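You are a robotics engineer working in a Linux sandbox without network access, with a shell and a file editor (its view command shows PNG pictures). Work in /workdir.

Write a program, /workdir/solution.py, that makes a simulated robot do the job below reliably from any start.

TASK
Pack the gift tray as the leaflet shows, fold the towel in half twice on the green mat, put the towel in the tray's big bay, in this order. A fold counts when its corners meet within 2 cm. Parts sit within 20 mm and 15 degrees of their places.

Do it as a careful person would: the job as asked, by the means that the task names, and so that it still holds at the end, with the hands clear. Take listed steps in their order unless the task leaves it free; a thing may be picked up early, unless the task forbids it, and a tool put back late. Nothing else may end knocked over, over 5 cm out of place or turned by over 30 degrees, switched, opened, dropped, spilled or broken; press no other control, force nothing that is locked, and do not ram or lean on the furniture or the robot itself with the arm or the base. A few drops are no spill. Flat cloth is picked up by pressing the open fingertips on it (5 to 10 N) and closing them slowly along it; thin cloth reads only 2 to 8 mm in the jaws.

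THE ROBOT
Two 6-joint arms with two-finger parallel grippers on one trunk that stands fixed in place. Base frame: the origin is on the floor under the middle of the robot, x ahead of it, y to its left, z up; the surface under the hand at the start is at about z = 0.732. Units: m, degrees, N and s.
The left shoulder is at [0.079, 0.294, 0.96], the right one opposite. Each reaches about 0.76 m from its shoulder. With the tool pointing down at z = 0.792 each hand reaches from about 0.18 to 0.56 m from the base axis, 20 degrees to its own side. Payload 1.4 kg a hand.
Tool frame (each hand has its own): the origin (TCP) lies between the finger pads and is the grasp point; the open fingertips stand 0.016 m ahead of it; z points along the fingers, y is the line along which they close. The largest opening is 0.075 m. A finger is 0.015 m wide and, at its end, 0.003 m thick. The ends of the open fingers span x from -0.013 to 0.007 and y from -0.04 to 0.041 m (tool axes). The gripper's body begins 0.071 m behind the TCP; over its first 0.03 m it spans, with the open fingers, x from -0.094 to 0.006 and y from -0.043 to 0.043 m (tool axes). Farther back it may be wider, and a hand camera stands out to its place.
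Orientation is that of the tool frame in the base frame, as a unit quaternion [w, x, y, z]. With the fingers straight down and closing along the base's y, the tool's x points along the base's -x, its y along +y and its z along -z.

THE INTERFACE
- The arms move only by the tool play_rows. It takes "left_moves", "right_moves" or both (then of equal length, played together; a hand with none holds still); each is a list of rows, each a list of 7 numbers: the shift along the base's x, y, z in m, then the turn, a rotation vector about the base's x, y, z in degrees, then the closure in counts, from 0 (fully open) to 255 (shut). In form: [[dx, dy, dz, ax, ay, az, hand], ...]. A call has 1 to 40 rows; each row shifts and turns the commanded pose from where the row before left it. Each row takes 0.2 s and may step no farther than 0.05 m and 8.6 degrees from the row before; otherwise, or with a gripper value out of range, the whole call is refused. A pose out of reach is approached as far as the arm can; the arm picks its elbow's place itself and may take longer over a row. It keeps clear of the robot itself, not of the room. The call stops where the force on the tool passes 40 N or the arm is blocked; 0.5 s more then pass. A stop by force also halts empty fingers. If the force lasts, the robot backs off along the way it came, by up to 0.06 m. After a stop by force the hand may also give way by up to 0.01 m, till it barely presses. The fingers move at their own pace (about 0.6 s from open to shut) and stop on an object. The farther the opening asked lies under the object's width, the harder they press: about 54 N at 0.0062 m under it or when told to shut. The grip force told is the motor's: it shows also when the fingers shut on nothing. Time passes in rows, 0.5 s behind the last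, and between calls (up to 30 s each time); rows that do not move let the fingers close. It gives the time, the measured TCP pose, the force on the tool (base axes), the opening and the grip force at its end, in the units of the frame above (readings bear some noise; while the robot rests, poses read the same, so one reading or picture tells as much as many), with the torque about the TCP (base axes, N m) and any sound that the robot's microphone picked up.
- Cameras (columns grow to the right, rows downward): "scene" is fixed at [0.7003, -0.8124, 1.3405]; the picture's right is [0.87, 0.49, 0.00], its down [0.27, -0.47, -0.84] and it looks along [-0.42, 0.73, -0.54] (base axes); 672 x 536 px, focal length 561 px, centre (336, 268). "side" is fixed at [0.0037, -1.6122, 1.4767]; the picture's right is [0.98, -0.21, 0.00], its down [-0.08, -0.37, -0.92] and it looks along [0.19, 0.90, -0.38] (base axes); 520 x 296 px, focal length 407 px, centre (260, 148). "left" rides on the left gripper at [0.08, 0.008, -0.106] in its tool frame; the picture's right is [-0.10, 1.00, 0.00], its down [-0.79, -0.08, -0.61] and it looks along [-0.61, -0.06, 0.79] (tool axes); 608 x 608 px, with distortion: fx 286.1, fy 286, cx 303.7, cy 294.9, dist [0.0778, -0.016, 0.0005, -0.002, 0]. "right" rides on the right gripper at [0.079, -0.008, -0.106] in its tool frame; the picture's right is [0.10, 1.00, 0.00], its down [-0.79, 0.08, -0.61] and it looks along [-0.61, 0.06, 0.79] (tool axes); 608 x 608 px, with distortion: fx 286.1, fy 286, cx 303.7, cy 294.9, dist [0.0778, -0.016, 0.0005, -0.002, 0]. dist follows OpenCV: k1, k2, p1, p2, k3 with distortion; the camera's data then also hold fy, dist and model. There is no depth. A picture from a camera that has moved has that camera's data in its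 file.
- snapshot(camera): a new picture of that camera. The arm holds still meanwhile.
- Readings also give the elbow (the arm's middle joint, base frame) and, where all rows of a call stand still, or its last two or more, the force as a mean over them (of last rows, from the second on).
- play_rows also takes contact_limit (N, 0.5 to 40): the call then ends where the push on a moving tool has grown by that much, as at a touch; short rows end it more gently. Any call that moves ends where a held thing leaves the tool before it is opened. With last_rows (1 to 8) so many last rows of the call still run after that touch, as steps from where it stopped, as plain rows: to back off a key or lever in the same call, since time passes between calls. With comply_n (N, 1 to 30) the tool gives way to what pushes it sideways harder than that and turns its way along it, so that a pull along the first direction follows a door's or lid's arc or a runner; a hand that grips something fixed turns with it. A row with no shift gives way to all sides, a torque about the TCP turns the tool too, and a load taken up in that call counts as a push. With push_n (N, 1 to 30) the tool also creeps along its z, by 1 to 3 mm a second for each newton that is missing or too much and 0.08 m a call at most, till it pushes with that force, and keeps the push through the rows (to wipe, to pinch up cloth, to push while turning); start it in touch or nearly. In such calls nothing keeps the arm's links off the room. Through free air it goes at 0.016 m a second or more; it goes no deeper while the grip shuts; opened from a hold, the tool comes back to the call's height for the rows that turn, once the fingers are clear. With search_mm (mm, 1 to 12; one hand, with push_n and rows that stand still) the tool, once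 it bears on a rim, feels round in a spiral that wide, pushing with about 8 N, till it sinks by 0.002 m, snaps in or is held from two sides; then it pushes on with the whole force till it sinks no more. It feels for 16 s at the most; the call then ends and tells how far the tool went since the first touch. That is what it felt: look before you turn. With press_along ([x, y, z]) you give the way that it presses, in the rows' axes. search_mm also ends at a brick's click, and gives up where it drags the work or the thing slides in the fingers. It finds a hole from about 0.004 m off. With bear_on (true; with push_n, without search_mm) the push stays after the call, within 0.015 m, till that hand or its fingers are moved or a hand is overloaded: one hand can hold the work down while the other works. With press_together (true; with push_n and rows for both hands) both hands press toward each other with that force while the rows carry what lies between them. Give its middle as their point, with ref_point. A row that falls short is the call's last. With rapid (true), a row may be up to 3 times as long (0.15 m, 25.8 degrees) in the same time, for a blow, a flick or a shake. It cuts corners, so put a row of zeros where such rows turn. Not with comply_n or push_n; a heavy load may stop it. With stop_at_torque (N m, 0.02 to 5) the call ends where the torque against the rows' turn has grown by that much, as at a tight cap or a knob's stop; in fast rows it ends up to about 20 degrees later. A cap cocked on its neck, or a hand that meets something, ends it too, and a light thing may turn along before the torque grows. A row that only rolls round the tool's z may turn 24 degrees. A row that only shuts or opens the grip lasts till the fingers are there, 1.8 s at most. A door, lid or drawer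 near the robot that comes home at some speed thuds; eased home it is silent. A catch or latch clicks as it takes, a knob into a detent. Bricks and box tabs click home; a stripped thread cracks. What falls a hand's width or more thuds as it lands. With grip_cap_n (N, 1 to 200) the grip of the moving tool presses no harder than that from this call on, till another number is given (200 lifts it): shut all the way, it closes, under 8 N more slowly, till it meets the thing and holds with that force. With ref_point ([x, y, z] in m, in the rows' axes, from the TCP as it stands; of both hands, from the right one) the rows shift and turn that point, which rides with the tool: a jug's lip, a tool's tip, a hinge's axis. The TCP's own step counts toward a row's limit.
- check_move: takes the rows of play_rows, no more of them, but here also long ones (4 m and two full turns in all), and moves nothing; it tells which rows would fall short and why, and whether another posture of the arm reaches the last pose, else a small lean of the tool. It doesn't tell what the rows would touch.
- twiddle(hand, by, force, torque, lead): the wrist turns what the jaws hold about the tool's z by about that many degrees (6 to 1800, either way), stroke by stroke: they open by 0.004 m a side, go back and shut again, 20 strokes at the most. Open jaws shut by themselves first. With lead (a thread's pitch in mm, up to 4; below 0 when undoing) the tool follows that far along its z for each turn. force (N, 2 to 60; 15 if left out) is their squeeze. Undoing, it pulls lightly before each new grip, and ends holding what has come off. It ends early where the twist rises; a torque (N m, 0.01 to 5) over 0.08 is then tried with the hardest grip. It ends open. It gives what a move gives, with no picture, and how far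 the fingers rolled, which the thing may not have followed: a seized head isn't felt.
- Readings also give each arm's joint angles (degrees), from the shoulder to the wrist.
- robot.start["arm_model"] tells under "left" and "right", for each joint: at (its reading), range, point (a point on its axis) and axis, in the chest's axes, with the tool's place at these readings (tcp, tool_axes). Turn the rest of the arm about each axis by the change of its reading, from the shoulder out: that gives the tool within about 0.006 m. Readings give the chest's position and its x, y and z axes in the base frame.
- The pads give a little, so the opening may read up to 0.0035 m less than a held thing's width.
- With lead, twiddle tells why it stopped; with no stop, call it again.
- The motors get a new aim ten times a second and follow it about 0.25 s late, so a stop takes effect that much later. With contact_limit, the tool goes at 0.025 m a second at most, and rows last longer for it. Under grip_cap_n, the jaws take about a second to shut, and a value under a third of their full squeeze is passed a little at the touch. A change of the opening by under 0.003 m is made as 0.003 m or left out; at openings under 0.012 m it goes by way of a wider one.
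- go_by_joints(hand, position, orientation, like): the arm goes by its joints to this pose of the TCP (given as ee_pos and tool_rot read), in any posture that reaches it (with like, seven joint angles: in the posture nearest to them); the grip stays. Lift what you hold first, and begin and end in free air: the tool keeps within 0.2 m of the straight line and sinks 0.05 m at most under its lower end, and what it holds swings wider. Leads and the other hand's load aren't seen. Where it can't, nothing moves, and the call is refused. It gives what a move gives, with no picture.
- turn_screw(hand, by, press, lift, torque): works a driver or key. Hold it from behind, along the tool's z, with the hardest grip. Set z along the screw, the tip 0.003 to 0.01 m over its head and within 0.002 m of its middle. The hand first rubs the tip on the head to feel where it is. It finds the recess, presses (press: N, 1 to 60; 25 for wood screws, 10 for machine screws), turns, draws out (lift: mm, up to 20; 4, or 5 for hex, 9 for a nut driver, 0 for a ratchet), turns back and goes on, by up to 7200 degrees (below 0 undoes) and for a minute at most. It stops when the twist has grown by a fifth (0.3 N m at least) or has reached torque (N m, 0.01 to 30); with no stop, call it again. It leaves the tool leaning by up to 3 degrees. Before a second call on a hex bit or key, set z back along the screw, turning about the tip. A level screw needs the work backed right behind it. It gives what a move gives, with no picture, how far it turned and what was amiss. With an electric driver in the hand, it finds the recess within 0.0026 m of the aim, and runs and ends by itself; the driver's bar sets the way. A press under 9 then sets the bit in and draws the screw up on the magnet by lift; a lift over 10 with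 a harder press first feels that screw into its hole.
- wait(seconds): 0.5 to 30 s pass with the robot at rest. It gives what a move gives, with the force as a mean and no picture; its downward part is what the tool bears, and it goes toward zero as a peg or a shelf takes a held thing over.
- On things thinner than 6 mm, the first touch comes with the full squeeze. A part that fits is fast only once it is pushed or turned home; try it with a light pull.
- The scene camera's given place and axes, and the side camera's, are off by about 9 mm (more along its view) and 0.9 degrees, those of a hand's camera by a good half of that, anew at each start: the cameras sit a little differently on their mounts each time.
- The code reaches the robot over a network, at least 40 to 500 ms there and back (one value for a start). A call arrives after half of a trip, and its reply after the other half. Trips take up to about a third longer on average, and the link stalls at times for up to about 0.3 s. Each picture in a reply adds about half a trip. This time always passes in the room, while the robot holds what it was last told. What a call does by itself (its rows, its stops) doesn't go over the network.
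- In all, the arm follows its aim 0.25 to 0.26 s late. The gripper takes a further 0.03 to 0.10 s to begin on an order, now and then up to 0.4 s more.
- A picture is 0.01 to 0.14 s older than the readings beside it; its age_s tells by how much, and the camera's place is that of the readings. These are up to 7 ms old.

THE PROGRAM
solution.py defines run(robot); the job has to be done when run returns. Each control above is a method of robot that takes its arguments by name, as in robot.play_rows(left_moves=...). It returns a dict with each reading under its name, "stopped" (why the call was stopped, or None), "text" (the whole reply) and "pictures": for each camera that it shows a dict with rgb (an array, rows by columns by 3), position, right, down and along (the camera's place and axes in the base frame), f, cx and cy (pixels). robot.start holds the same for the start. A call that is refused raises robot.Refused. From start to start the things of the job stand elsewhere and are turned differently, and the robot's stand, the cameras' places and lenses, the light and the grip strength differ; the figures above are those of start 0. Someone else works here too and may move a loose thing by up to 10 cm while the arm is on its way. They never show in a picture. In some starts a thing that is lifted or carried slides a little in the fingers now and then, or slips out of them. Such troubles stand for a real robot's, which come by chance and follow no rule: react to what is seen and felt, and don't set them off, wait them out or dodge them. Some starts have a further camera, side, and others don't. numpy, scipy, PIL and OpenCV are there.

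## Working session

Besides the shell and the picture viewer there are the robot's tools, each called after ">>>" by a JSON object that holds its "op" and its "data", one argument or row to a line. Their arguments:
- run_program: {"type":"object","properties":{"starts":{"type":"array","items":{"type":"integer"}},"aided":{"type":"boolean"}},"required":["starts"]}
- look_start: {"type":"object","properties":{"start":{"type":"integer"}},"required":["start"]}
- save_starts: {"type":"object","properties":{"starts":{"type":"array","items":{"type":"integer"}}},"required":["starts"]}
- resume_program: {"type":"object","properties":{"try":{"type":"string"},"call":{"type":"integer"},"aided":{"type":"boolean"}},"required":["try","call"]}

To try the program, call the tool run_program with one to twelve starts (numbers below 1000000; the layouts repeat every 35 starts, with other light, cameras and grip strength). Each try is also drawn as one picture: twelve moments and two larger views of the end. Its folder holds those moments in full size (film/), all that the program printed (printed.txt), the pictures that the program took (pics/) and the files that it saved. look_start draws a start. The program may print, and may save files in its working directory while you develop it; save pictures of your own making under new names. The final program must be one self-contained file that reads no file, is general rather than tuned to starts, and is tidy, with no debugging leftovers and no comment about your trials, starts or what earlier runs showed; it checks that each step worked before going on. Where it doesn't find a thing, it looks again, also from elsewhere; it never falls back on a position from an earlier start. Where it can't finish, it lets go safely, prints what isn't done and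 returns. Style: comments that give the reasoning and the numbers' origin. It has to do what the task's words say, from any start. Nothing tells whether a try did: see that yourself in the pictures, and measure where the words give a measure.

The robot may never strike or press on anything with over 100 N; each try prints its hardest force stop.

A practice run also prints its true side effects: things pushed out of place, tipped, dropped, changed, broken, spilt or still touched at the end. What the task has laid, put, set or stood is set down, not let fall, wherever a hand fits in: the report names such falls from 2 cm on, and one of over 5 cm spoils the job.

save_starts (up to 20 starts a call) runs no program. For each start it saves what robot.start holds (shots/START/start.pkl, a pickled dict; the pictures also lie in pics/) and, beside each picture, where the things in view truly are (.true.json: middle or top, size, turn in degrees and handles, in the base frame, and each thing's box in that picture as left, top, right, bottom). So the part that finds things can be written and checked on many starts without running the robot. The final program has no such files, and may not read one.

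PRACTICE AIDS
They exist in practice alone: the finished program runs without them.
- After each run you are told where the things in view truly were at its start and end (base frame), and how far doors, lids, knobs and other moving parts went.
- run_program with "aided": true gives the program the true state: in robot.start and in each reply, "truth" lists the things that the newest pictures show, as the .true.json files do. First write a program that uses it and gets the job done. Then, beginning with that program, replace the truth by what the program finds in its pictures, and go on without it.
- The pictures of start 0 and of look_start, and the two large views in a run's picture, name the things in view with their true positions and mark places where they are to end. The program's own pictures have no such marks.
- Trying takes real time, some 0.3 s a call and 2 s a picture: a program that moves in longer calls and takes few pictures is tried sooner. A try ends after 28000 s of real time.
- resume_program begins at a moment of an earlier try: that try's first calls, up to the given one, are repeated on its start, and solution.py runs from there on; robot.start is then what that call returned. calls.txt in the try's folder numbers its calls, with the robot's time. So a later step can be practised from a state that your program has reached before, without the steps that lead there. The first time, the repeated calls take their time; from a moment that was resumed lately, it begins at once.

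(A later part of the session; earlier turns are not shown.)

```bash
cd /workdir && cat src/c_parts.py src/d_space.py src/e_arms.py
```

```text
# ---------------------------------------------------------------------------------------------
# The parts: shapes (mm), grips, and their places as the leaflet shows them
# ---------------------------------------------------------------------------------------------

def rounded_box(half_x, half_y, low, high, radius):
    directions = unit(np.array([d for d in itertools.product((0, 1), repeat=3) if any(d)], float))
    corner = np.array([half_x, half_y, (high - low) / 2]) - radius + radius * directions
    return np.vstack([corner * signs for signs in itertools.product((-1, 1), repeat=3)]) + (
        0, 0, (low + high) / 2)


def turned_shape(*profile):
    """A body of revolution from (radius, height) pairs."""
    angles = np.radians(np.arange(0, 360, 15))
    return np.vstack([np.c_[r * np.cos(angles), r * np.sin(angles), np.full(len(angles), z)]
                      for r, z in profile])


# The right slide, toe towards +x, measured from its silhouettes. The sole: x, its right and left
# edge, its bottom and top.
SOLE = np.array([(-94.5, -7, 7, 2, 26), (-91, -17.5, 18, 1, 26), (-84, -24, 24, 0, 25),
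                 (-72, -28.5, 28.5, 0, 23), (-55, -29, 29, 0, 21.5), (-35, -29, 28.5, 0, 21),
                 (-15, -32, 30.5, 0, 21), (10, -35.5, 35, 0, 21), (33, -37, 38, 0, 21),
                 (55, -36, 38, 0, 22.5), (70, -32, 35, 0.5, 24), (82, -26, 30, 2.5, 26),
                 (90, -17, 22.5, 4, 27.5), (94.5, -3.5, 11.5, 4.5, 28.5)])
# Its side: share of its height, and how far it is drawn in there.
SOLE_SIDE = np.array([(0, 4), (0.2, 1.5), (0.5, 0), (0.8, 0.5), (1, 4)])
# The strap's rear and front arch: x and y of the right foot, of the left foot, x and z of the top.
STRAP = np.array([(-14, -30, -11, 31, -12, 61), (54, -32, 51, 37, 42, 41)])


def slide_pieces(side):
    pieces = []
    for rows in (SOLE[:6], SOLE[5:8], SOLE[7:]):       # the waist is hollow, each stretch convex
        pieces.append(np.array([(x * (1 - inset / 94.5), y, low + share * (high - low))
                                for x, right, left, low, high in rows for share, inset in SOLE_SIDE
                                for y in (right + inset * (left - right) / 56,
                                          left - inset * (left - right) / 56)]))
    across = (1 - np.cos(np.radians(np.arange(0, 181, 15)))) / 2
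    rise = np.sin(np.radians(np.arange(0, 181, 15)))
    arches = []
    for x0, y0, x1, y1, top_x, top_z in STRAP:
        xs = x0 + (x1 - x0) * across
        arches.append(np.c_[xs + (top_x - (x0 + x1) / 2) * rise, y0 + (y1 - y0) * across,
                            20 + (top_z - 20) * rise ** 0.8])
    return [("foam", piece * (1, side, 1)) for piece in pieces + [np.vstack(arches)]]


PINCH = np.array([0.0, 0.0, 0.010])       # 6 to 8 mm from the fingertip, whichever way it is tilted
WIDEST_GRIP = 0.069
# A hand that cannot stand square to a part takes it askew; the closing jaws then turn the part.
SKEWS, SKEW_COST = (0, -12, 12, -24, 24), 0.5
TILTS = 120      # the grips of one pinch, 3 degrees apart


class Part:
    """A thing to be packed: convex pieces of one colour each, listed from the bottom up.

    A pinch is (x, y, z, heading of the hand, skew, cost). `turns` are the turns about the vertical
    that leave the part looking as the leaflet shows it, `topples` the ways it may fall over.
    `place` is its x and y in the tray, how far along y from there it is best let down, and how
    far along y it is then pushed to leave room for the next part.
    """

    def __init__(self, name, pieces, pinches, turns, topples, place):
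        self.name, self.turns, self.topples = name, turns, topples
        self.pieces = [(colour, corners * 1e-3) for colour, corners in pieces]
        self.corners = np.vstack([corners for _, corners in self.pieces])
        self.middle = (self.corners.min(0) + self.corners.max(0)) / 2
        self.radius = np.linalg.norm(self.corners - self.middle, axis=1).max()
        self.colours = list(dict.fromkeys(colour for colour, _ in pieces))
        self.soft = "foam" in self.colours
        self.place, self.aim = np.array([place[:2], (place[0], place[1] + place[2])]) * 1e-3
        self.nudge = place[3] * 1e-3
        self.faces = [spatial.ConvexHull(corners).equations for _, corners in self.pieces]
        cloud = box_surface(self.corners.min(0), self.corners.max(0), 0.012)
        self.surface = np.unique(self.corners[spatial.cKDTree(self.corners).query(cloud)[1]], axis=0)
        # A grip is the tool's pose in the part's frame: a pinch, with the hand turned by any
        # angle about the line along which it closes.
        tilts = np.array([pose(-axes @ PINCH, axes) for axes in (tool_axes(0, 3 * k) for k in range(TILTS))])
        self.grips = np.vstack([flat_pose(x * 1e-3, y * 1e-3, z * 1e-3, heading + skew) @ tilts
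                                for x, y, z, heading, skew, _ in pinches])
        self.grip_costs = np.repeat([cost + abs(skew) * SKEW_COST for *_, skew, cost in pinches], TILTS)
        # For each grip, the one that it ends as once the jaws have turned the part square.
        square = [pinches.index((*pinch[:4], 0, pinch[5])) for pinch in pinches]
        self.holds = (np.array(square)[:, None] * TILTS + np.arange(TILTS)).ravel()
        self.pose = None         # None while it is not known where the part lies
        self.hint = None         # then, about where it was last
        self.false_alarms = 0    # how often it was missed in a picture and found in its old place

    def solids(self, frame=None):
        return [carry(self.pose if frame is None else frame, corners) for _, corners in self.pieces]

    def lose(self):
        self.pose, self.hint = None, carry(self.pose, self.middle)

    def is_near(self, frame, distance, angle):
        """Whether the part lies as in this frame, or turned so that it looks the same."""
        gaps = [gap(self.pose, frame @ flat_pose(0, 0, 0, turn - self.turns[0])) for turn in self.turns]
        return any(d < distance and a < angle for d, a in gaps)

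    @functools.lru_cache(maxsize=None)
    def width(self, grip):
        """The opening at which the pads meet the part; infinite if more than the pads would."""
        tool = self.grips[grip]
        body, pads = carry(tool, GRIPPER_POINTS), carry(tool, hand_points(0.0)[len(GRIPPER_POINTS):] * (1, 0, 1))
        extent = 0.0
        for faces in self.faces:
            if (body @ faces[:, :3].T + faces[:, 3]).max(1).min() < 0.002:
                return math.inf
            # Where the lines through the pads, along which they close, enter and leave the piece.
            slopes = faces[:, :3] @ tool[:3, 1] + 1e-9
            cuts = -(pads @ faces[:, :3].T + faces[:, 3]) / slopes
            low, high = cuts[:, slopes < 0].max(1), cuts[:, slopes > 0].min(1)
            extent = max(extent, np.max(np.maximum(-low, high), where=low < high, initial=0.0))
        return 2 * extent if 2 * extent <= WIDEST_GRIP else math.inf


def box_pinches(half_x, half_y, heights):
    """Across the length or the width, at the middle or, to reach further, nearer one end."""
    pinches = []
    for heading, along in ((0, half_x), (90, half_y), (180, half_x), (270, half_y)):
        for share, (z, cost), skew in itertools.product((0, 0.35, 0.65), heights, SKEWS):
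            x, y, _ = rot_z(heading) @ (-share * along, 0, 0)
            pinches.append((x, y, z, heading, skew, cost + 5 * share))
    return pinches


def make_parts():
    """The parts in the leaflet's order. The tray's x points from the slides' heels to their toes."""
    # A slide is held by its sole, as near the strap (and its centre of weight) as the hand fits.
    waist = [(x, 0, 14, heading, 0, abs(x + 26) / 12)
             for x in (-10, -18, -26, -36, -48, -60, -72) for heading in (0, 180)]
    waist += [(x, 0, 16, heading, skew, x / 10) for x in (74, 80) for heading in (0, 180) for skew in SKEWS]
    soap = [("soap", rounded_box(30, 21, 0, 26, 5)), ("label", rounded_box(29, 11.5, 25.6, 26, 0))]
    brush = [("red", rounded_box(29.5, 16.5, 0, 10.5, 4.5)), ("bristles", rounded_box(26.5, 14.5, 10, 24, 0))]
    bottle = [("yellow", turned_shape((13.5, 0), (15.3, 1.5), (15.3, 50), (10, 58.5))),
              ("cap", turned_shape((10, 58.5), (10, 72)))]
    round_body = [(0, 0, z, heading, 0, cost) for z, cost in ((45, 0), (30, 1))
                  for heading in range(0, 360, 15)]
    slide_topples, box_topples = [rot_x(90), rot_x(-90), rot_x(180)], [rot_x(90), rot_y(90), rot_x(180)]
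    return [Part("left slide", slide_pieces(-1), waist, [0], slide_topples, (-30, -52, 2, 0)),
            Part("right slide", slide_pieces(1), waist, [0], slide_topples, (-30, -138, 4, 0)),
            Part("soap", soap, box_pinches(30, 21, ((14, 0), (20, 0.5))), [90, 270], box_topples, (102, -41, -2, 0)),
            Part("brush", brush, box_pinches(30, 17, ((11, 0),)), [90, 270], box_topples, (102, -108, -6, 7)),
            Part("bottle", bottle, round_body, range(0, 360, 15), [rot_y(90)], (102, -161, 4, 0))]


# ---------------------------------------------------------------------------------------------
# Free space
# ---------------------------------------------------------------------------------------------

# The gripper's body and its camera (tool axes), each with 3 mm to spare.
GRIPPER_POINTS = np.vstack([box_surface((-0.097, -0.046, -0.104), (0.009, 0.046, -0.055), 0.018),
                            box_surface((0.065, -0.026, -0.131), (0.105, 0.026, -0.093), 0.014)])
# The wrist's motors and the links are 34 mm in radius at most; balls of 44 mm stand in for them.
LINK_BALL = 0.044 * unit(box_surface((-1, -1, -1), (1, 1, 1), 1.5))


@functools.lru_cache(maxsize=None)
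def hand_points(opening):
    """Points on the fingers and the gripper, in the tool frame."""
    levels = np.arange(FINGERTIP_Z, -0.072, -0.003)
    points = [GRIPPER_POINTS]
    for side in (-1, 1):
        corners = finger_points(opening, side).reshape(len(FINGER_Z), -1)
        corners = np.array([np.interp(-levels, -FINGER_Z, column) for column in corners.T])
        corners = corners.T.reshape(-1, 4, 3)
        points += [corners.reshape(-1, 3), corners[::2, :2].mean(1), corners[::2, 2:].mean(1)]
    return np.vstack(points)


def link_points(hand, joints):
    """Points around the forearm and the wrist."""
    tool, points, axes = arm_chain(hand, joints)
    elbow, pitch, wrist = points[2:5]
    outward = -MIRROR[hand] * axes[4]       # the fifth joint's housing juts out this way
    centres = [elbow + (pitch - elbow) * share for share in (0, 0.25, 0.5, 0.75)]
    centres += [pitch + 0.012 * axes[3], pitch - 0.012 * axes[3], wrist,
                wrist + 0.04 * tool[:3, 2], wrist + 0.075 * outward]
    return (np.array(centres)[:, None] + LINK_BALL).reshape(-1, 3)


FINE_GRID = Grid((0.1, -0.8), (0.9, 0.75), 0.001)
# The platform on which the arms stand, and their feet, as far as the robot keeps clear of them.
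ROBOT_SOLIDS = [box_corners((0.0, -0.43, 0.79), (0.165, 0.43, 0.85)),
                box_corners((0.0, 0.24, 0.85), (0.135, 0.36, 1.0)),
                box_corners((0.0, -0.36, 0.85), (0.135, -0.24, 1.0))]
# The tray's floor, its four walls and its two dividers (mm, from the middle of its floor).
TRAY_SOLIDS = [box_corners(low, high) * 1e-3 for low, high in (
    ((-135, -185, -5), (135, 185, 0)),
    ((-135, -185, 0), (-130, 185, 31)), ((130, -185, 0), (135, 185, 31)),
    ((-135, -185, 0), (135, -180, 31)), ((-135, 180, 0), (135, 185, 31)),
    ((-135, -4.5, 0), (135, 0, 31)), ((70, -185, 0), (74, 0, 31)))]
# Another job's things, up to 62 mm high, lie from 5 cm to the right of the tray on.
NEIGHBOURS = box_corners((-0.2, -0.6, 0), (0.2, -0.235, 0.065))
TOWEL_HALF = np.array([0.131, 0.191])
TOWEL_Z = 0.7365


class Space:
    """The room as a map of heights, with convex solids standing in it."""

    def __init__(self, solids):
        self.heights = np.full(FINE_GRID.shape, TABLE_Z, np.float32)
        for corners in solids:
            low, high = FINE_GRID.index(corners.min(0)), FINE_GRID.index(corners.max(0))
            window = np.s_[low[0]:high[0] + 1, low[1]:high[1] + 1]
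            cells = FINE_GRID.points[window]
            covered = np.zeros(cells.shape[:2], np.uint8)
            fill_hull(covered, (corners[:, :2] - cells[0, 0])[:, ::-1] / FINE_GRID.cell, 1)
            faces = spatial.ConvexHull(corners).equations
            faces = faces[faces[:, 2] > 0.1]
            tops = (-(cells @ faces[:, :2].T + faces[:, 3]) / faces[:, 2]).min(-1)
            self.heights[window] = np.maximum(self.heights[window], covered * tops)
        self.widened = {}

    def headroom(self, points, margin):
        """How far the lowest of the points stays above whatever is within `margin` of it."""
        if margin not in self.widened:
            self.widened[margin] = cv2.dilate(self.heights, disc(round(margin / FINE_GRID.cell)))
        return (points[..., 2] - self.widened[margin][FINE_GRID.index(points)]).min()


# ---------------------------------------------------------------------------------------------
# Moving the arms
# ---------------------------------------------------------------------------------------------

ROW_SHIFT, ROW_TURN = 0.040, 7.0     # per row at full pace, safely under 0.05 m and 8.6 degrees
STRETCHED_ELBOW = 50.0
TRAVEL_MARGIN = 0.010                # the hand trails its path by about this much at full pace


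def joint_line(*corners):
    """Joint angles along straight lines between the corners, at most 2 degrees apart."""
    return np.vstack([np.linspace(a, b, 2 + int(np.abs(b - a).max() / 2))
                      for a, b in zip(corners, corners[1:])])


def pose_line(*corners):
    """Poses along straight lines between the corners, at most 8 mm and 3 degrees apart."""
    poses = [corners[0]]
    for a, b in zip(corners, corners[1:]):
        distance, angle = gap(a, b)
        count = 1 + int(max(distance / 0.008, angle / 3))
        poses += [blend(a, b, k / count) for k in range(1, count + 1)]
    return poses


class Arms:
    """Both arms, commanded in true coordinates.

    Every move is reckoned from where the readings put the arm, so errors of tracking never add up.
    """

    def __init__(self, robot):
        self.robot = robot
        self.calibration = Calibration()
        self.joints, self.opening, self.force = {}, {}, {}
        self.slack = {hand: np.zeros(6) for hand in HANDS}
        self.asked_opening = {hand: OPEN for hand in HANDS}
        self.gains = {hand: np.ones(3) for hand in HANDS}      # each camera's white balance
        self.read(robot.start)

    def read(self, reply):
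        for hand in HANDS:
            joints = np.delete(reply[hand + "_joint angles"], 2)
            moved = joints - self.joints.get(hand, joints)
            self.slack[hand] = np.where(abs(moved) > 0.25, -BACKLASH * np.sign(moved), self.slack[hand])
            self.joints[hand] = joints
            self.opening[hand] = reply[hand + "_gripper_width"]
            self.force[hand] = np.array(reply[hand + "_contact_force"])

    def tool(self, hand):
        return self.calibration.true_tool(hand, self.joints[hand], self.slack[hand])

    def reach(self, hand, tools, room=1.0):
        """The joint angles along a run of tool poses; None if the arm cannot follow it."""
        path = []
        for tool in tools:
            joints = self.calibration.joints_for(hand, tool)
            if joint_room(joints) < room or (path and np.abs(joints - path[-1]).max() > 60):
                return None
            path.append(joints)

    def above(self, hand, tool, height):
        """The pose that much higher, drawn in a little if the arm is at full stretch; else None."""
        inward = unit((ARM_BASE[hand] - tool[:3, 3]) * (1, 1, 0))
        poses = (shifted(tool, height * UP + pull * inward) for pull in np.arange(0, 0.005 + abs(height) / 3, 0.003))
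        return next((lifted for lifted in poses if self.reach(hand, [lifted]) is not None), None)

    def headroom(self, hand, joints, space, margin, opening, load=()):
        """How far the arm, and a load given in tool axes, stay above things within the margin."""
        tool = self.calibration.true_tool(hand, joints)
        links = carry(tool @ inverse(arm_chain(hand, joints)[0]), link_points(hand, joints))
        own = np.vstack([hand_points(round(opening, 3)), np.reshape(load, (-1, 3))])
        points = np.vstack([carry(tool, own), links])
        low, high = OTHER_ARM[hand]
        return -1.0 if ((points > low) & (points < high)).all(1).any() else space.headroom(points, margin)

    def is_free(self, hand, path, space, opening, load=()):
        """Whether a path keeps its distance, which may shrink within 6 degrees of its ends."""
        from_ends = np.minimum(np.abs(path - path[0]).max(1), np.abs(path - path[-1]).max(1))
        for k in np.argsort(np.arange(len(path)) % 5, kind="stable"):     # coarse first
            margin = TRAVEL_MARGIN if from_ends[k] > 6 else 0.0
            if from_ends[k] > 1 and self.headroom(hand, path[k], space, margin, opening, load) < margin:
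                return False
        return True

    def send(self, poses, openings, **options):
        """Play rows through the given poses (as the robot reads them); tells why it stopped."""
        rows = {}
        for hand, run in poses.items():
            closures = np.interp(openings[hand], (0, OPEN), (255, 0))
            rows[hand] = [[*map(float, b[:3, 3] - a[:3, 3]),
                           *map(float, rotation_vector(b[:3, :3] @ a[:3, :3].T)), round(closure)]
                          for a, b, closure in zip(run, run[1:], map(float, closures))]
            self.asked_opening[hand] = openings[hand][-1]
        for first in range(0, max(map(len, rows.values())), 40):
            reply = self.robot.play_rows(
                **{hand + "_moves": rows[hand][first:first + 40] for hand in rows}, **options)
            self.read(reply)
            if reply["stopped"]:
                return reply["stopped"]
        return None

    def follow(self, paths, pace=1.0, opening=None, **options):
        """Follow joint paths of equal length, starting and ending gently."""
        paths = {hand: np.vstack([self.joints[hand], path]) for hand, path in paths.items()}
        steps = []
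        for hand, path in paths.items():
            poses = [arm_chain(hand, joints)[0] for joints in path]
            gaps = np.array([gap(a, b) for a, b in zip(poses, poses[1:])])
            steps.append((gaps / (ROW_SHIFT, ROW_TURN)).max(1) / pace + 1e-9)
        progress = np.r_[0, np.max(steps, axis=0).cumsum()]
        # A row at the end lets the arm come to rest; stretched out, it swings for a second more.
        stretched = min(path[-1, 2] for path in paths.values()) < STRETCHED_ELBOW
        rows = np.r_[0, 0.5, np.ones(int(progress[-1])), 0.5, np.zeros(6 if stretched else 1)].cumsum()
        rows *= progress[-1] / rows[-1]
        poses, openings = {}, {}
        for hand, path in paths.items():
            joints = np.array([np.interp(rows, progress, column) for column in path.T]).T
            poses[hand] = [arm_chain(hand, row)[0] for row in joints]
            openings[hand] = [self.asked_opening[hand] if opening is None else opening] * (len(rows) - 1)
        return self.send(poses, openings, **options)

    def move(self, runs, pace=0.5, **options):
        """Take each tool in a straight line through its poses; tells why it stopped."""
        count = max(len(pose_line(self.tool(hand), run[0])) for hand, run in runs.items())
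        paths = {}
        for hand, run in runs.items():
            lead_in = [blend(self.tool(hand), run[0], k / count) for k in range(1, count)]
            paths[hand] = self.reach(hand, lead_in + list(run), room=-3.0)
            if paths[hand] is None:
                raise Trouble(f"the {hand} arm cannot reach where it should go")
        return self.follow(paths, pace, **options)

    def arrive(self, hand, goal, strokes=3):
        """Go slowly to a pose near things; tells whether nothing kept the tool from getting there.

        Friction leaves a stroke up to 5 mm short, so more strokes follow; none if it is 12 mm short.
        """
        for _ in range(strokes):
            distance, angle = gap(self.tool(hand), goal)
            if distance < 0.0018 and angle < 1.5:
                break
            if self.move({hand: [goal]}, pace=0.2) or gap(self.tool(hand), goal)[0] > 0.012:
                return False
        return self.tool(hand)[2, 3] - goal[2, 3] < 0.006

    def rise(self, hand, height, pace=0.3):
        """Lift or lower the hand, as far as it can be; tells why it stopped."""
        tools = [self.above(hand, self.tool(hand), step) for step in np.linspace(0, height, 7)[1:]]
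        tools = [tool for tool in tools if tool is not None]
        return self.move({hand: tools}, pace) if tools else None

    def grip(self, hands, opening, rows=1, **options):
        """Change the opening over a number of rows while the hands stand still."""
        return self.send({hand: [np.eye(4)] * (rows + 1) for hand in hands},
                         {hand: np.linspace(self.asked_opening[hand], opening, rows + 1)[1:]
                          for hand in hands}, **options)

    def route(self, hand, goal, space, opening):
        """A free joint path to the goal: straight if possible, else with the arm drawn up and aside."""
        start = self.joints[hand]

        def raised(joints, angle, swing=0):
            joints = joints + np.array([swing, -angle, 0.3 * angle, 0.4 * angle, 0, 0])
            return np.clip(joints, JOINT_RANGE[:, 0] + 2, JOINT_RANGE[:, 1] - 2)

        detours = [[]] + [[raised((start + goal) / 2, angle)] for angle in (8, 16)]
        detours += [[raised(start, angle, swing), raised(goal, angle, swing)]
                    for swing in (0, 8, 20, -10) for angle in (8, 16, 28)]
        detours += [[raised(start, angle, swing), PARKED[hand], raised(goal, angle, swing)]
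                    for swing in (0, 12) for angle in (8, 20)]
        paths = (joint_line(start, *detour, goal) for detour in detours)
        return next((path for path in paths if self.is_free(hand, path, space, opening)), None)

    def travel(self, hand, goal, space, opening=OPEN):
        """Take the empty hand through free air to these joint angles."""
        if np.abs(goal - self.joints[hand]).max() < 1 and abs(opening - self.opening[hand]) < 0.004:
            return
        path = self.route(hand, goal, space, max(opening, self.opening[hand]))
        if path is None:
            raise Trouble(f"the {hand} arm finds no free way")
        if self.follow({hand: path}, opening=opening):
            raise Trouble(f"the {hand} arm was stopped on its way")

    def picture(self, hand):
        view = View(self.robot.snapshot(camera=hand)["pictures"][hand], hand, self.joints[hand],
                    self.slack[hand], self.opening[hand])
        return self.prepare(view)

    def prepare(self, view):
        view.classify(self.gains[view.hand])
        view.mask_hand(self.calibration.mount(view.hand))
        self.calibration.locate(view)
        return view


def posture(hand, x, y, z, heading, tilt, bank):
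    return solve_arm(hand, pose((x, y, z), tool_axes(heading, tilt, bank)))


# Out of the other arm's way and high above everything, in front of the own shoulder.
PARKED = {"left": posture("left", 0.29, 0.31, 0.97, 0, 5, 0),
          "right": posture("right", 0.28, -0.42, 0.97, -25, 5, 0)}


def parking_box(hand):
    """The corners of a box around the parked hand and its wrist, with 2 cm to spare."""
    points = np.vstack([carry(arm_chain(hand, PARKED[hand])[0], hand_points(OPEN)), link_points(hand, PARKED[hand])])
    return points.min(0) - 0.02, points.max(0) + 0.02


OTHER_ARM = {"left": parking_box("right"), "right": parking_box("left")}

# Where the arms look from before anything is known (x, y, z, heading, tilt, bank): high and near
# the robot. Together these views cover the table and turn every joint both ways.
SURVEY = {"left": [(0.42, 0.30, 1.02, 25, 25, 0), (0.44, 0.20, 1.00, -10, 25, 0),
                   (0.48, 0.29, 0.93, -35, 15, -10), (0.45, 0.06, 0.86, -65, 25, -20),
                   (0.23, 0.03, 0.87, -10, 15, -10), (0.34, 0.20, 1.00, -45, 40, 5),
                   (0.23, 0.23, 0.87, 5, -25, -20), (0.30, 0.26, 0.97, 30, 0, 0)],
          "right": [(0.42, -0.15, 1.00, 10, 25, 0), (0.46, 0.00, 0.98, 95, 35, 0),
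                    (0.32, -0.21, 0.92, 95, 10, -30), (0.34, -0.33, 0.87, 70, 30, 15),
                    (0.42, -0.54, 0.90, 35, 15, 0), (0.40, -0.42, 1.00, -15, 20, 0),
                    (0.30, -0.24, 0.88, -65, -5, 30)]}
```

```bash
cd /workdir && cat src/f_survey.py src/g_sight.py
```

```text
# ---------------------------------------------------------------------------------------------
# Getting to know the workplace
# ---------------------------------------------------------------------------------------------

MAT_COLOUR = np.array([77.0, 111.0, 88.0])     # the mat in white light: every camera's reference
COARSE_TO_FINE = (30, 30, 20, 15, 10, 6, 4, 3, 2, 1.5, 1, 1, 1)
LEAFLET_HALF = np.array([0.0965, 0.210])      # its footprint; it leans back and is 0.265 high
LEAFLET = np.array([(x, y, z) for y in (-0.222, 0.222)       # with 12 mm to spare all round
                    for x, z in ((-0.114, 0), (0.0, 0.275), (0.04, 0.275), (0.109, 0))])


def look_around(arms, places):
    views = []
    for hand in HANDS:
        for place in places[hand]:
            if arms.follow({hand: joint_line(arms.joints[hand], posture(hand, *place))}):
                raise Trouble(f"the {hand} arm was stopped while looking around")
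            views.append(arms.picture(hand))
        arms.follow({hand: joint_line(arms.joints[hand], PARKED[hand])})
    return views


def calibrate(arms, views):
    """Calibrate from scratch on these views; tells whether mat and tray were found and fit."""
    calibration = arms.calibration = Calibration()
    for hand in HANDS:
        own = [view for view in views if view.hand == hand]
        green = np.vstack([view.colours[opened(view.green & view.clear, 2)] for view in own])
        if len(green) < 2000:
            return False
        arms.gains[hand] = arms.gains[hand] * MAT_COLOUR / np.median(green, axis=0)
        calibration.set_mount(hand, *fit_mount(hand, own))
        for view in own:
            arms.prepare(view)
    mat = find_rectangle(TABLE_GRID.gather(views, MAT_Z, lambda v: 1.0 * v.green - v.table), MAT_HALF)
    calibration.state[Calibration.MAT] = mat * (1e3, 1e3, 1)
    # The mat alone settles the arms well enough to look for the tray; then both count.
    typical, spread = calibration.state.copy(), calibration.covariance.copy()
    calibration.refine(views, COARSE_TO_FINE, with_tray=False)
    typical[Calibration.TRAY] = calibration.state[Calibration.TRAY] = rough_tray(views)
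    calibration.covariance = spread
    return all(map(fits_well, calibration.refine(views, COARSE_TO_FINE[3:], expected=typical)))


def rough_tray(views):
    """The tray is where wood is seen and no view shows the table or the mat."""
    evidence = TABLE_GRID.gather(views, 0.75, lambda v: 1.0 * v.wood - 5 * opened(v.table | v.green, 2))
    return find_rectangle(evidence, TRAY_HALF) * (1e3, 1e3, 1)


def fits_well(misses):
    return len(misses) > 200 and np.median(misses) < 0.8


def find_surroundings(views, calibration):
    """The tall things next to the work, as convex solids: the leaflet, and the wall on the left.

    Both stand where no view shows the table.
    """
    local = TABLE_GRID.local(calibration.mat)
    seen = TABLE_GRID.gather(views, TABLE_Z, lambda view: opened(view.table | view.green, 2)) > 0.5
    seen |= (np.abs(local) < MAT_HALF).all(-1)
    seen |= (np.abs(TABLE_GRID.local(calibration.tray)) < TRAY_HALF + 0.01).all(-1)
    beyond_mat = (local[..., 0] > MAT_HALF[0]) & (np.abs(local[..., 1]) < 0.6)
    # The leaflet faces the robot. What lies behind its ridge is hidden anyway and tells nothing.
    evidence = np.where(seen, -1.0, beyond_mat & (local[..., 0] < MAT_HALF[0] + LEAFLET_HALF[0] * 2.5))
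    x, y, yaw = find_rectangle(evidence, LEAFLET_HALF, np.arange(-30, 31, 1.5))
    leaflet = carry(flat_pose(x, y, TABLE_Z, yaw), LEAFLET)
    # The table ends along the mat's short side, where the share of it seen drops off. A skirting
    # board keeps it 17 mm from the wall.
    ys = local[seen & (np.abs(local[..., 0] - 0.08) < 0.25), 1]
    wall_y = max(np.arange(MAT_HALF[1] + 0.1, 0.8, 0.002),
                 key=lambda y: np.sum(np.sign(y - ys) * np.maximum(1 - np.abs(y - ys) / 0.04, 0)))
    wall = carry(calibration.mat, box_corners((-0.6, wall_y + 0.014, 0), (0.7, wall_y + 0.4, 1)))
    return [leaflet, wall, carry(calibration.tray, NEIGHBOURS)]


def find_stripes(views, calibration):
    """The towel's white stripes, each as the points of a thin solid with 4 mm to spare."""
    grid = Grid(calibration.mat[:2, 3] - 0.25, calibration.mat[:2, 3] + 0.25, 0.002)
    white = grid.gather(views, TOWEL_Z, lambda view: 1.0 - 2 * (view.green | view.blue | view.table)) > 0
    white &= (np.abs(grid.local(calibration.mat)) < MAT_HALF).all(-1)
    labels, count = ndimage.label(grown(opened(white, 1), 2))
    stripes = [grid.points[labels == k + 1] for k in range(count)]
    return [np.vstack([np.c_[points, np.full(len(points), z)] for z in (MAT_Z, MAT_Z + 0.003)])
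            for points in stripes if len(points) > 200]


def survey(arms):
    """Look around and calibrate. Returns the views."""
    arms.follow({"right": joint_line(arms.joints["right"], PARKED["right"])})
    arms.follow({"left": joint_line(arms.joints["left"], PARKED["left"])})
    views = look_around(arms, SURVEY)
    if not calibrate(arms, views):
        # Look again, from a little higher and with the hands turned.
        views = look_around(arms, {hand: [(x, y, z + 0.02, heading - 10, tilt, bank)
                                          for x, y, z, heading, tilt, bank in SURVEY[hand]]
                                   for hand in HANDS})
        if not calibrate(arms, views):
            raise Trouble("the mat and the tray were not found")
    return views


# ---------------------------------------------------------------------------------------------
# Finding the parts in pictures
# ---------------------------------------------------------------------------------------------

# Each material's colour after white balance, as (red - green, green - blue) in shares of the
# brightness: a line from its purest to its most washed-out look, and how far off it may be.
COLOURS = {"table": ((0.33, -0.012), (0.015, 0.012), 0), "mat": ((-0.13, 0.09), (-0.06, 0.045), 0),
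           "cloth": ((-0.078, -0.073), (-0.05, -0.045), 0), "stripe": ((-0.05, -0.045), (0.003, 0.01), 0),
           "wood": ((0.17, 0.17), (0.06, 0.10), 0), "grey": ((0.0, 0.005), (0.02, 0.035), 0),
           "foam": ((-0.12, -0.13), (-0.088, -0.086), 0.09),
           "soap": ((0.03, 0.058), (-0.015, -0.005), 0.04), "label": ((-0.09, -0.083), (0.005, 0.02), 0.06),
           "red": ((0.60, -0.01), (0.38, -0.015), 0.16), "bristles": ((0.45, 0.0), (0.025, 0.057), 0.04),
           "yellow": ((0.10, 0.35), (0.075, 0.24), 0.09), "cap": ((0.012, 0.032), (0.005, 0.018), 0.04)}
COLOUR_STEP = 0.015      # a colour nearer to one material by this much counts fully for it

# Large things are drawn from many points, as some of these may lie behind the camera.
TABLE_CLOUD = box_surface((-0.2, -0.8, -0.02), (0.49, 0.493, TABLE_Z - MAT_Z), 0.03)
MAT_CLOUD = box_surface((*-MAT_HALF, -0.002), (*MAT_HALF, 0.001), 0.02)
TRAY_CLOUDS = [box_surface(corners.min(0), corners.max(0), 0.02) for corners in TRAY_SOLIDS]


def colour_distance(hues, name):
    a, b = np.array(COLOURS[name][:2], np.float32)
    along = np.clip((hues - a) @ (b - a) / ((b - a) @ (b - a)), 0, 1)
    return np.linalg.norm(hues - a - along[..., None] * (b - a), axis=-1)


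class Solid:
    """A convex body that shows some of the materials; with none given, it may show anything."""

    def __init__(self, points, *materials):
        self.points, self.materials = points, materials
        self.faces = spatial.ConvexHull(points).equations

    def may_hide(self, eye, points):
        """It cannot if it is flat, or if one of its faces has the eye and the points outside."""
        core = points.mean(0) + 0.8 * (points - points.mean(0))      # their place is not exact
        heights = np.vstack([eye, core]) @ self.faces[:, :3].T + self.faces[:, 3]
        return self.points[:, 2].max() > TOWEL_Z + 0.002 and not (heights > -0.003).all(0).any()


class Screen:
    """A view cast onto a plane through the scene: there, straight edges are straight again."""

    def __init__(self, view, frame, half, cell):
        self.grid = Grid(-np.ones(2) * half, np.ones(2) * half + cell / 2, cell)
        self.camera, self.to_plane = view.camera[:3, 3], inverse(frame)
        self.eye = carry(self.to_plane, self.camera)
        pixels = view.project(self.grid.points @ frame[:3, :2].T + frame[:3, 3])
        self.hues = -np.diff(sample(view.shares, pixels), axis=-1)
        self.steps = sample(view.steps, pixels)
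        self.clear = sample(view.clear.astype(np.float32), pixels) > 0.9

    def blank(self):
        return np.zeros(self.grid.shape, np.uint8)

    def paint(self, image, points, value):
        local = carry(self.to_plane, points) - self.eye
        local = local[local[:, 2] < -0.01]
        if len(local) > 2:
            flat = self.eye[:2] - local[:, :2] * self.eye[2] / local[:, 2:]
            fill_hull(image, (flat - self.grid.low)[:, ::-1] / self.grid.cell, value)

    def weigh(self, part, solids, frame=None):
        """Per colour of the part, how far each cell speaks for it (+1) or for its background (-1).

        The solids are listed from back to front. Cells where one may hide the part count nothing.
        """
        behind, hidden = self.blank(), self.blank()
        for k, solid in enumerate(solids):
            hides = (not solid.materials if frame is None
                     else solid.may_hide(self.camera, carry(frame, part.surface)))
            self.paint(hidden if hides else behind, solid.points, k + 1)
        kinds = [("grey",)] + [solid.materials or ("grey",) for solid in solids]
        background = np.ones(self.grid.shape, np.float32)
        for name in {name for k in np.unique(behind) for name in kinds[k]}:
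            cells = np.array([name in kind for kind in kinds])[behind]
            background[cells] = np.minimum(background[cells], colour_distance(self.hues[cells], name))
        self.clear &= hidden == 0
        # A colour that is neither's, as of a side lit by its surroundings, counts hardly at all.
        lowest = np.interp(background, (0.025, 0.05), (-1, -0.1))
        # Lit from above, foam has the towel's blue. There a slide is told by its outline: a step in
        # brightness of 2.5 % a pixel counts as much as a strip of its colour 7.5 mm wide.
        alike = np.array([part.soft and "cloth" in kind for kind in kinds])[behind] & (self.hues[..., 1] < -0.03)
        lowest[alike] = -0.25
        self.edges = self.clear * alike * (np.minimum(self.steps / 0.025, 1) - 0.5) * 0.015 / self.grid.cell
        self.evidence = []
        for name in part.colours:
            lead = np.minimum(background, COLOURS[name][2]) - colour_distance(self.hues, name)
            self.evidence.append(np.float32(self.clear * np.clip(lead / COLOUR_STEP, lowest, 1)))
        return self

    def masks(self, part, frame):
        """The cells that each colour of the part would cover."""
        labels = self.blank()
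        pieces = sorted(zip(part.solids(frame), part.pieces),
                        key=lambda piece: -np.linalg.norm(piece[0].mean(0) - self.camera))
        for corners, (colour, _) in pieces:
            self.paint(labels, corners, part.colours.index(colour) + 1)
        return [labels == k + 1 for k in range(len(part.colours))]

    def score(self, part, frame):
        """The evidence under the part's silhouette, as an area."""
        masks = self.masks(part, frame)
        total = sum(evidence[mask].sum() for evidence, mask in zip(self.evidence, masks))
        if part.soft:
            total += self.edges[cv2.morphologyEx(np.uint8(masks[0]), cv2.MORPH_GRADIENT, disc(1)) > 0].sum() / 2
        return total * self.grid.cell ** 2

    def areas(self, part, frame):
        """The area of the part's silhouette that is in sight, and its whole area."""
        covered = np.any(self.masks(part, frame), axis=0)
        return np.array([(covered & self.clear).sum(), covered.sum()]) * self.grid.cell ** 2


def facing_screen(view, part, frame, solids):
    middle = carry(frame, part.middle)
    towards = unit(view.camera[:3, 3] - middle)
    across = unit(np.cross(view.camera[:3, 1], towards))
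    return Screen(view, pose(middle, np.c_[across, np.cross(towards, across), towards]),
                  1.2 * part.radius + 0.02, part.radius / 90).weigh(part, solids, frame)


def polish(part, frame, screens, axes, spreads):
    """The pose with the most evidence near this one, found by ever smaller steps.

    `spreads` tell how far the part may plausibly have shifted along (m) and turned about (degrees)
    each of the axes, which pass through its middle; 0 where it cannot have. Returns the pose and
    its score.
    """
    middle = carry(frame, part.middle)
    spreads = np.array(spreads, float)
    free = np.flatnonzero(spreads)
    units = np.r_[np.ones(3), np.ones(3) * math.degrees(1 / part.radius)]

    def moved(change):
        turn = rotation(axes @ change[3:])
        return pose(middle + axes @ change[:3] - turn @ middle, turn) @ frame

    @functools.lru_cache(maxsize=None)
    def merit(change):
        # Straying by a spread costs as much as missing a strip of 0.5 mm along the part.
        strain = np.sum((np.array(change)[free] / spreads[free]) ** 2) * 0.001 * part.radius
        return sum(screen.score(part, moved(np.array(change))) for screen in screens) - strain

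    singles = [sign * np.eye(6)[k] * units for k in free for sign in (1, -1)]
    pairs = [a + b for a, b in itertools.combinations(singles, 2) if not a @ b]
    best = np.zeros(6)
    for size in (0.004, 0.002, 0.001, 0.0005):
        for _ in range(12):
            before = best
            for steps in (singles, pairs):
                for step in steps if best is before else []:
                    best = max(best, np.round(best + size * step, 6), key=lambda change: merit(tuple(change)))
            if best is before:
                break
    return moved(best), merit(tuple(best))


def likely_spots(part, views, middle, reach, solids):
    """Where around `middle`, and at its height, the views agree on the part's colours; best first."""
    screens = [Screen(view, pose(middle), reach, 0.005).weigh(part, solids) for view in views]
    evidence = sum(np.max(screen.evidence, axis=0) for screen in screens)
    evidence = cv2.GaussianBlur(evidence, (0, 0), part.radius / 4 / 0.005)
    peaks = (evidence == cv2.dilate(evidence, disc(int(part.radius / 0.005)))) & (evidence > 0.1)
    spots = screens[0].grid.points[peaks][np.argsort(-evidence[peaks])]
    return [middle + np.r_[spot, 0] for spot in spots]


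def sweep(part, views, frames, solids):
    """Shift each of some poses, which share their middle, to its best place nearby.

    On a level screen a shift of the part just shifts its silhouette, so one correlation tries all
    shifts. Returns the best of them.
    """
    cell = part.radius / 25
    steps = int((0.015 + part.radius / 3) / cell)
    level = pose(carry(frames[0], part.middle))
    half = (int((part.radius + 0.04) / cell) + steps) * cell
    screens = [Screen(view, level, half, cell).weigh(part, solids, frames[0]) for view in views]
    results = []
    for frame in frames:
        scores = sum(cv2.matchTemplate(evidence, mask[steps:-steps, steps:-steps].astype(np.float32), cv2.TM_CCORR)
                     * screen.eye[2] / np.linalg.norm(screen.eye)      # a slanted view is drawn out
                     for screen in screens for evidence, mask in zip(screen.evidence, screen.masks(part, frame)))
        best = np.unravel_index(scores.argmax(), scores.shape)
        results.append((shifted(frame, np.r_[(np.array(best) - steps) * cell, 0]), scores[best]))
    return max(results, key=lambda result: result[1])[0]


# The words on the slides' heels as strokes (mm, to the right and up from the word's middle).
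WORDS = {"left slide": [[(-13, 3.6), (-13, -3.4), (-8, -3.4)],
                        [(-1, 3.4), (-6, 3.4), (-6, -3.4), (-0.7, -3.4)], [(-6, 0), (-1.3, 0)],
                        [(6.5, 3.4), (1.8, 3.4), (1.8, -3.6)], [(1.8, -0.2), (6.3, -0.2)],
                        [(8, 3.4), (14.2, 3.4)], [(11.2, 3.4), (11.2, -3.6)]],
         "right slide": [[(-13.6, -3), (-13.6, 2.7), (-10.8, 2.7), (-9.7, 1.3), (-10.8, -0.2), (-13.6, -0.2)],
                         [(-11.3, -0.2), (-9.5, -3)], [(-7.2, 3), (-7.2, -3)],
                         [(0, 1.7), (-2, 2.8), (-4, 2), (-4.7, 0), (-4, -2.2), (-2, -2.8), (0.2, -2),
                          (0.2, -0.3), (-2, -0.3)],
                         [(2.7, 3), (2.7, -3)], [(7, 3), (7, -3)], [(2.7, 0), (7, 0)],
                         [(9, 2.7), (14, 2.7)], [(11.4, 2.7), (11.4, -3)]]}
WORD_MIDDLE = np.array([-0.073, 0.0, 0.016])      # in the slide's frame


def read_heel(view, frame):
    """How well the heel of a slide in this pose correlates with each of the two words."""
    def fine_detail(image):
        return cv2.GaussianBlur(image, (0, 0), 1.5) - cv2.GaussianBlur(image, (0, 0), 6)

    down, right = np.mgrid[-44:44, -80:80] * 0.00025       # 4 cells to the mm, 6 mm to spare
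    pixels = view.project(carry(frame, WORD_MIDDLE - np.dstack([down, right, 0 * down])))
    heel = fine_detail(np.log(sample(view.brightness, pixels) + 1))
    scores = []
    for strokes in WORDS.values():
        word = np.ones(heel.shape, np.float32)
        cv2.polylines(word, [np.int32(np.multiply(stroke, (4, -4)) + (80.5, 44.5)) for stroke in strokes], False, 0, 5)
        scores.append(cv2.matchTemplate(heel, fine_detail(word)[24:-24, 24:-24], cv2.TM_CCOEFF_NORMED).max())
    return np.array(scores)
```

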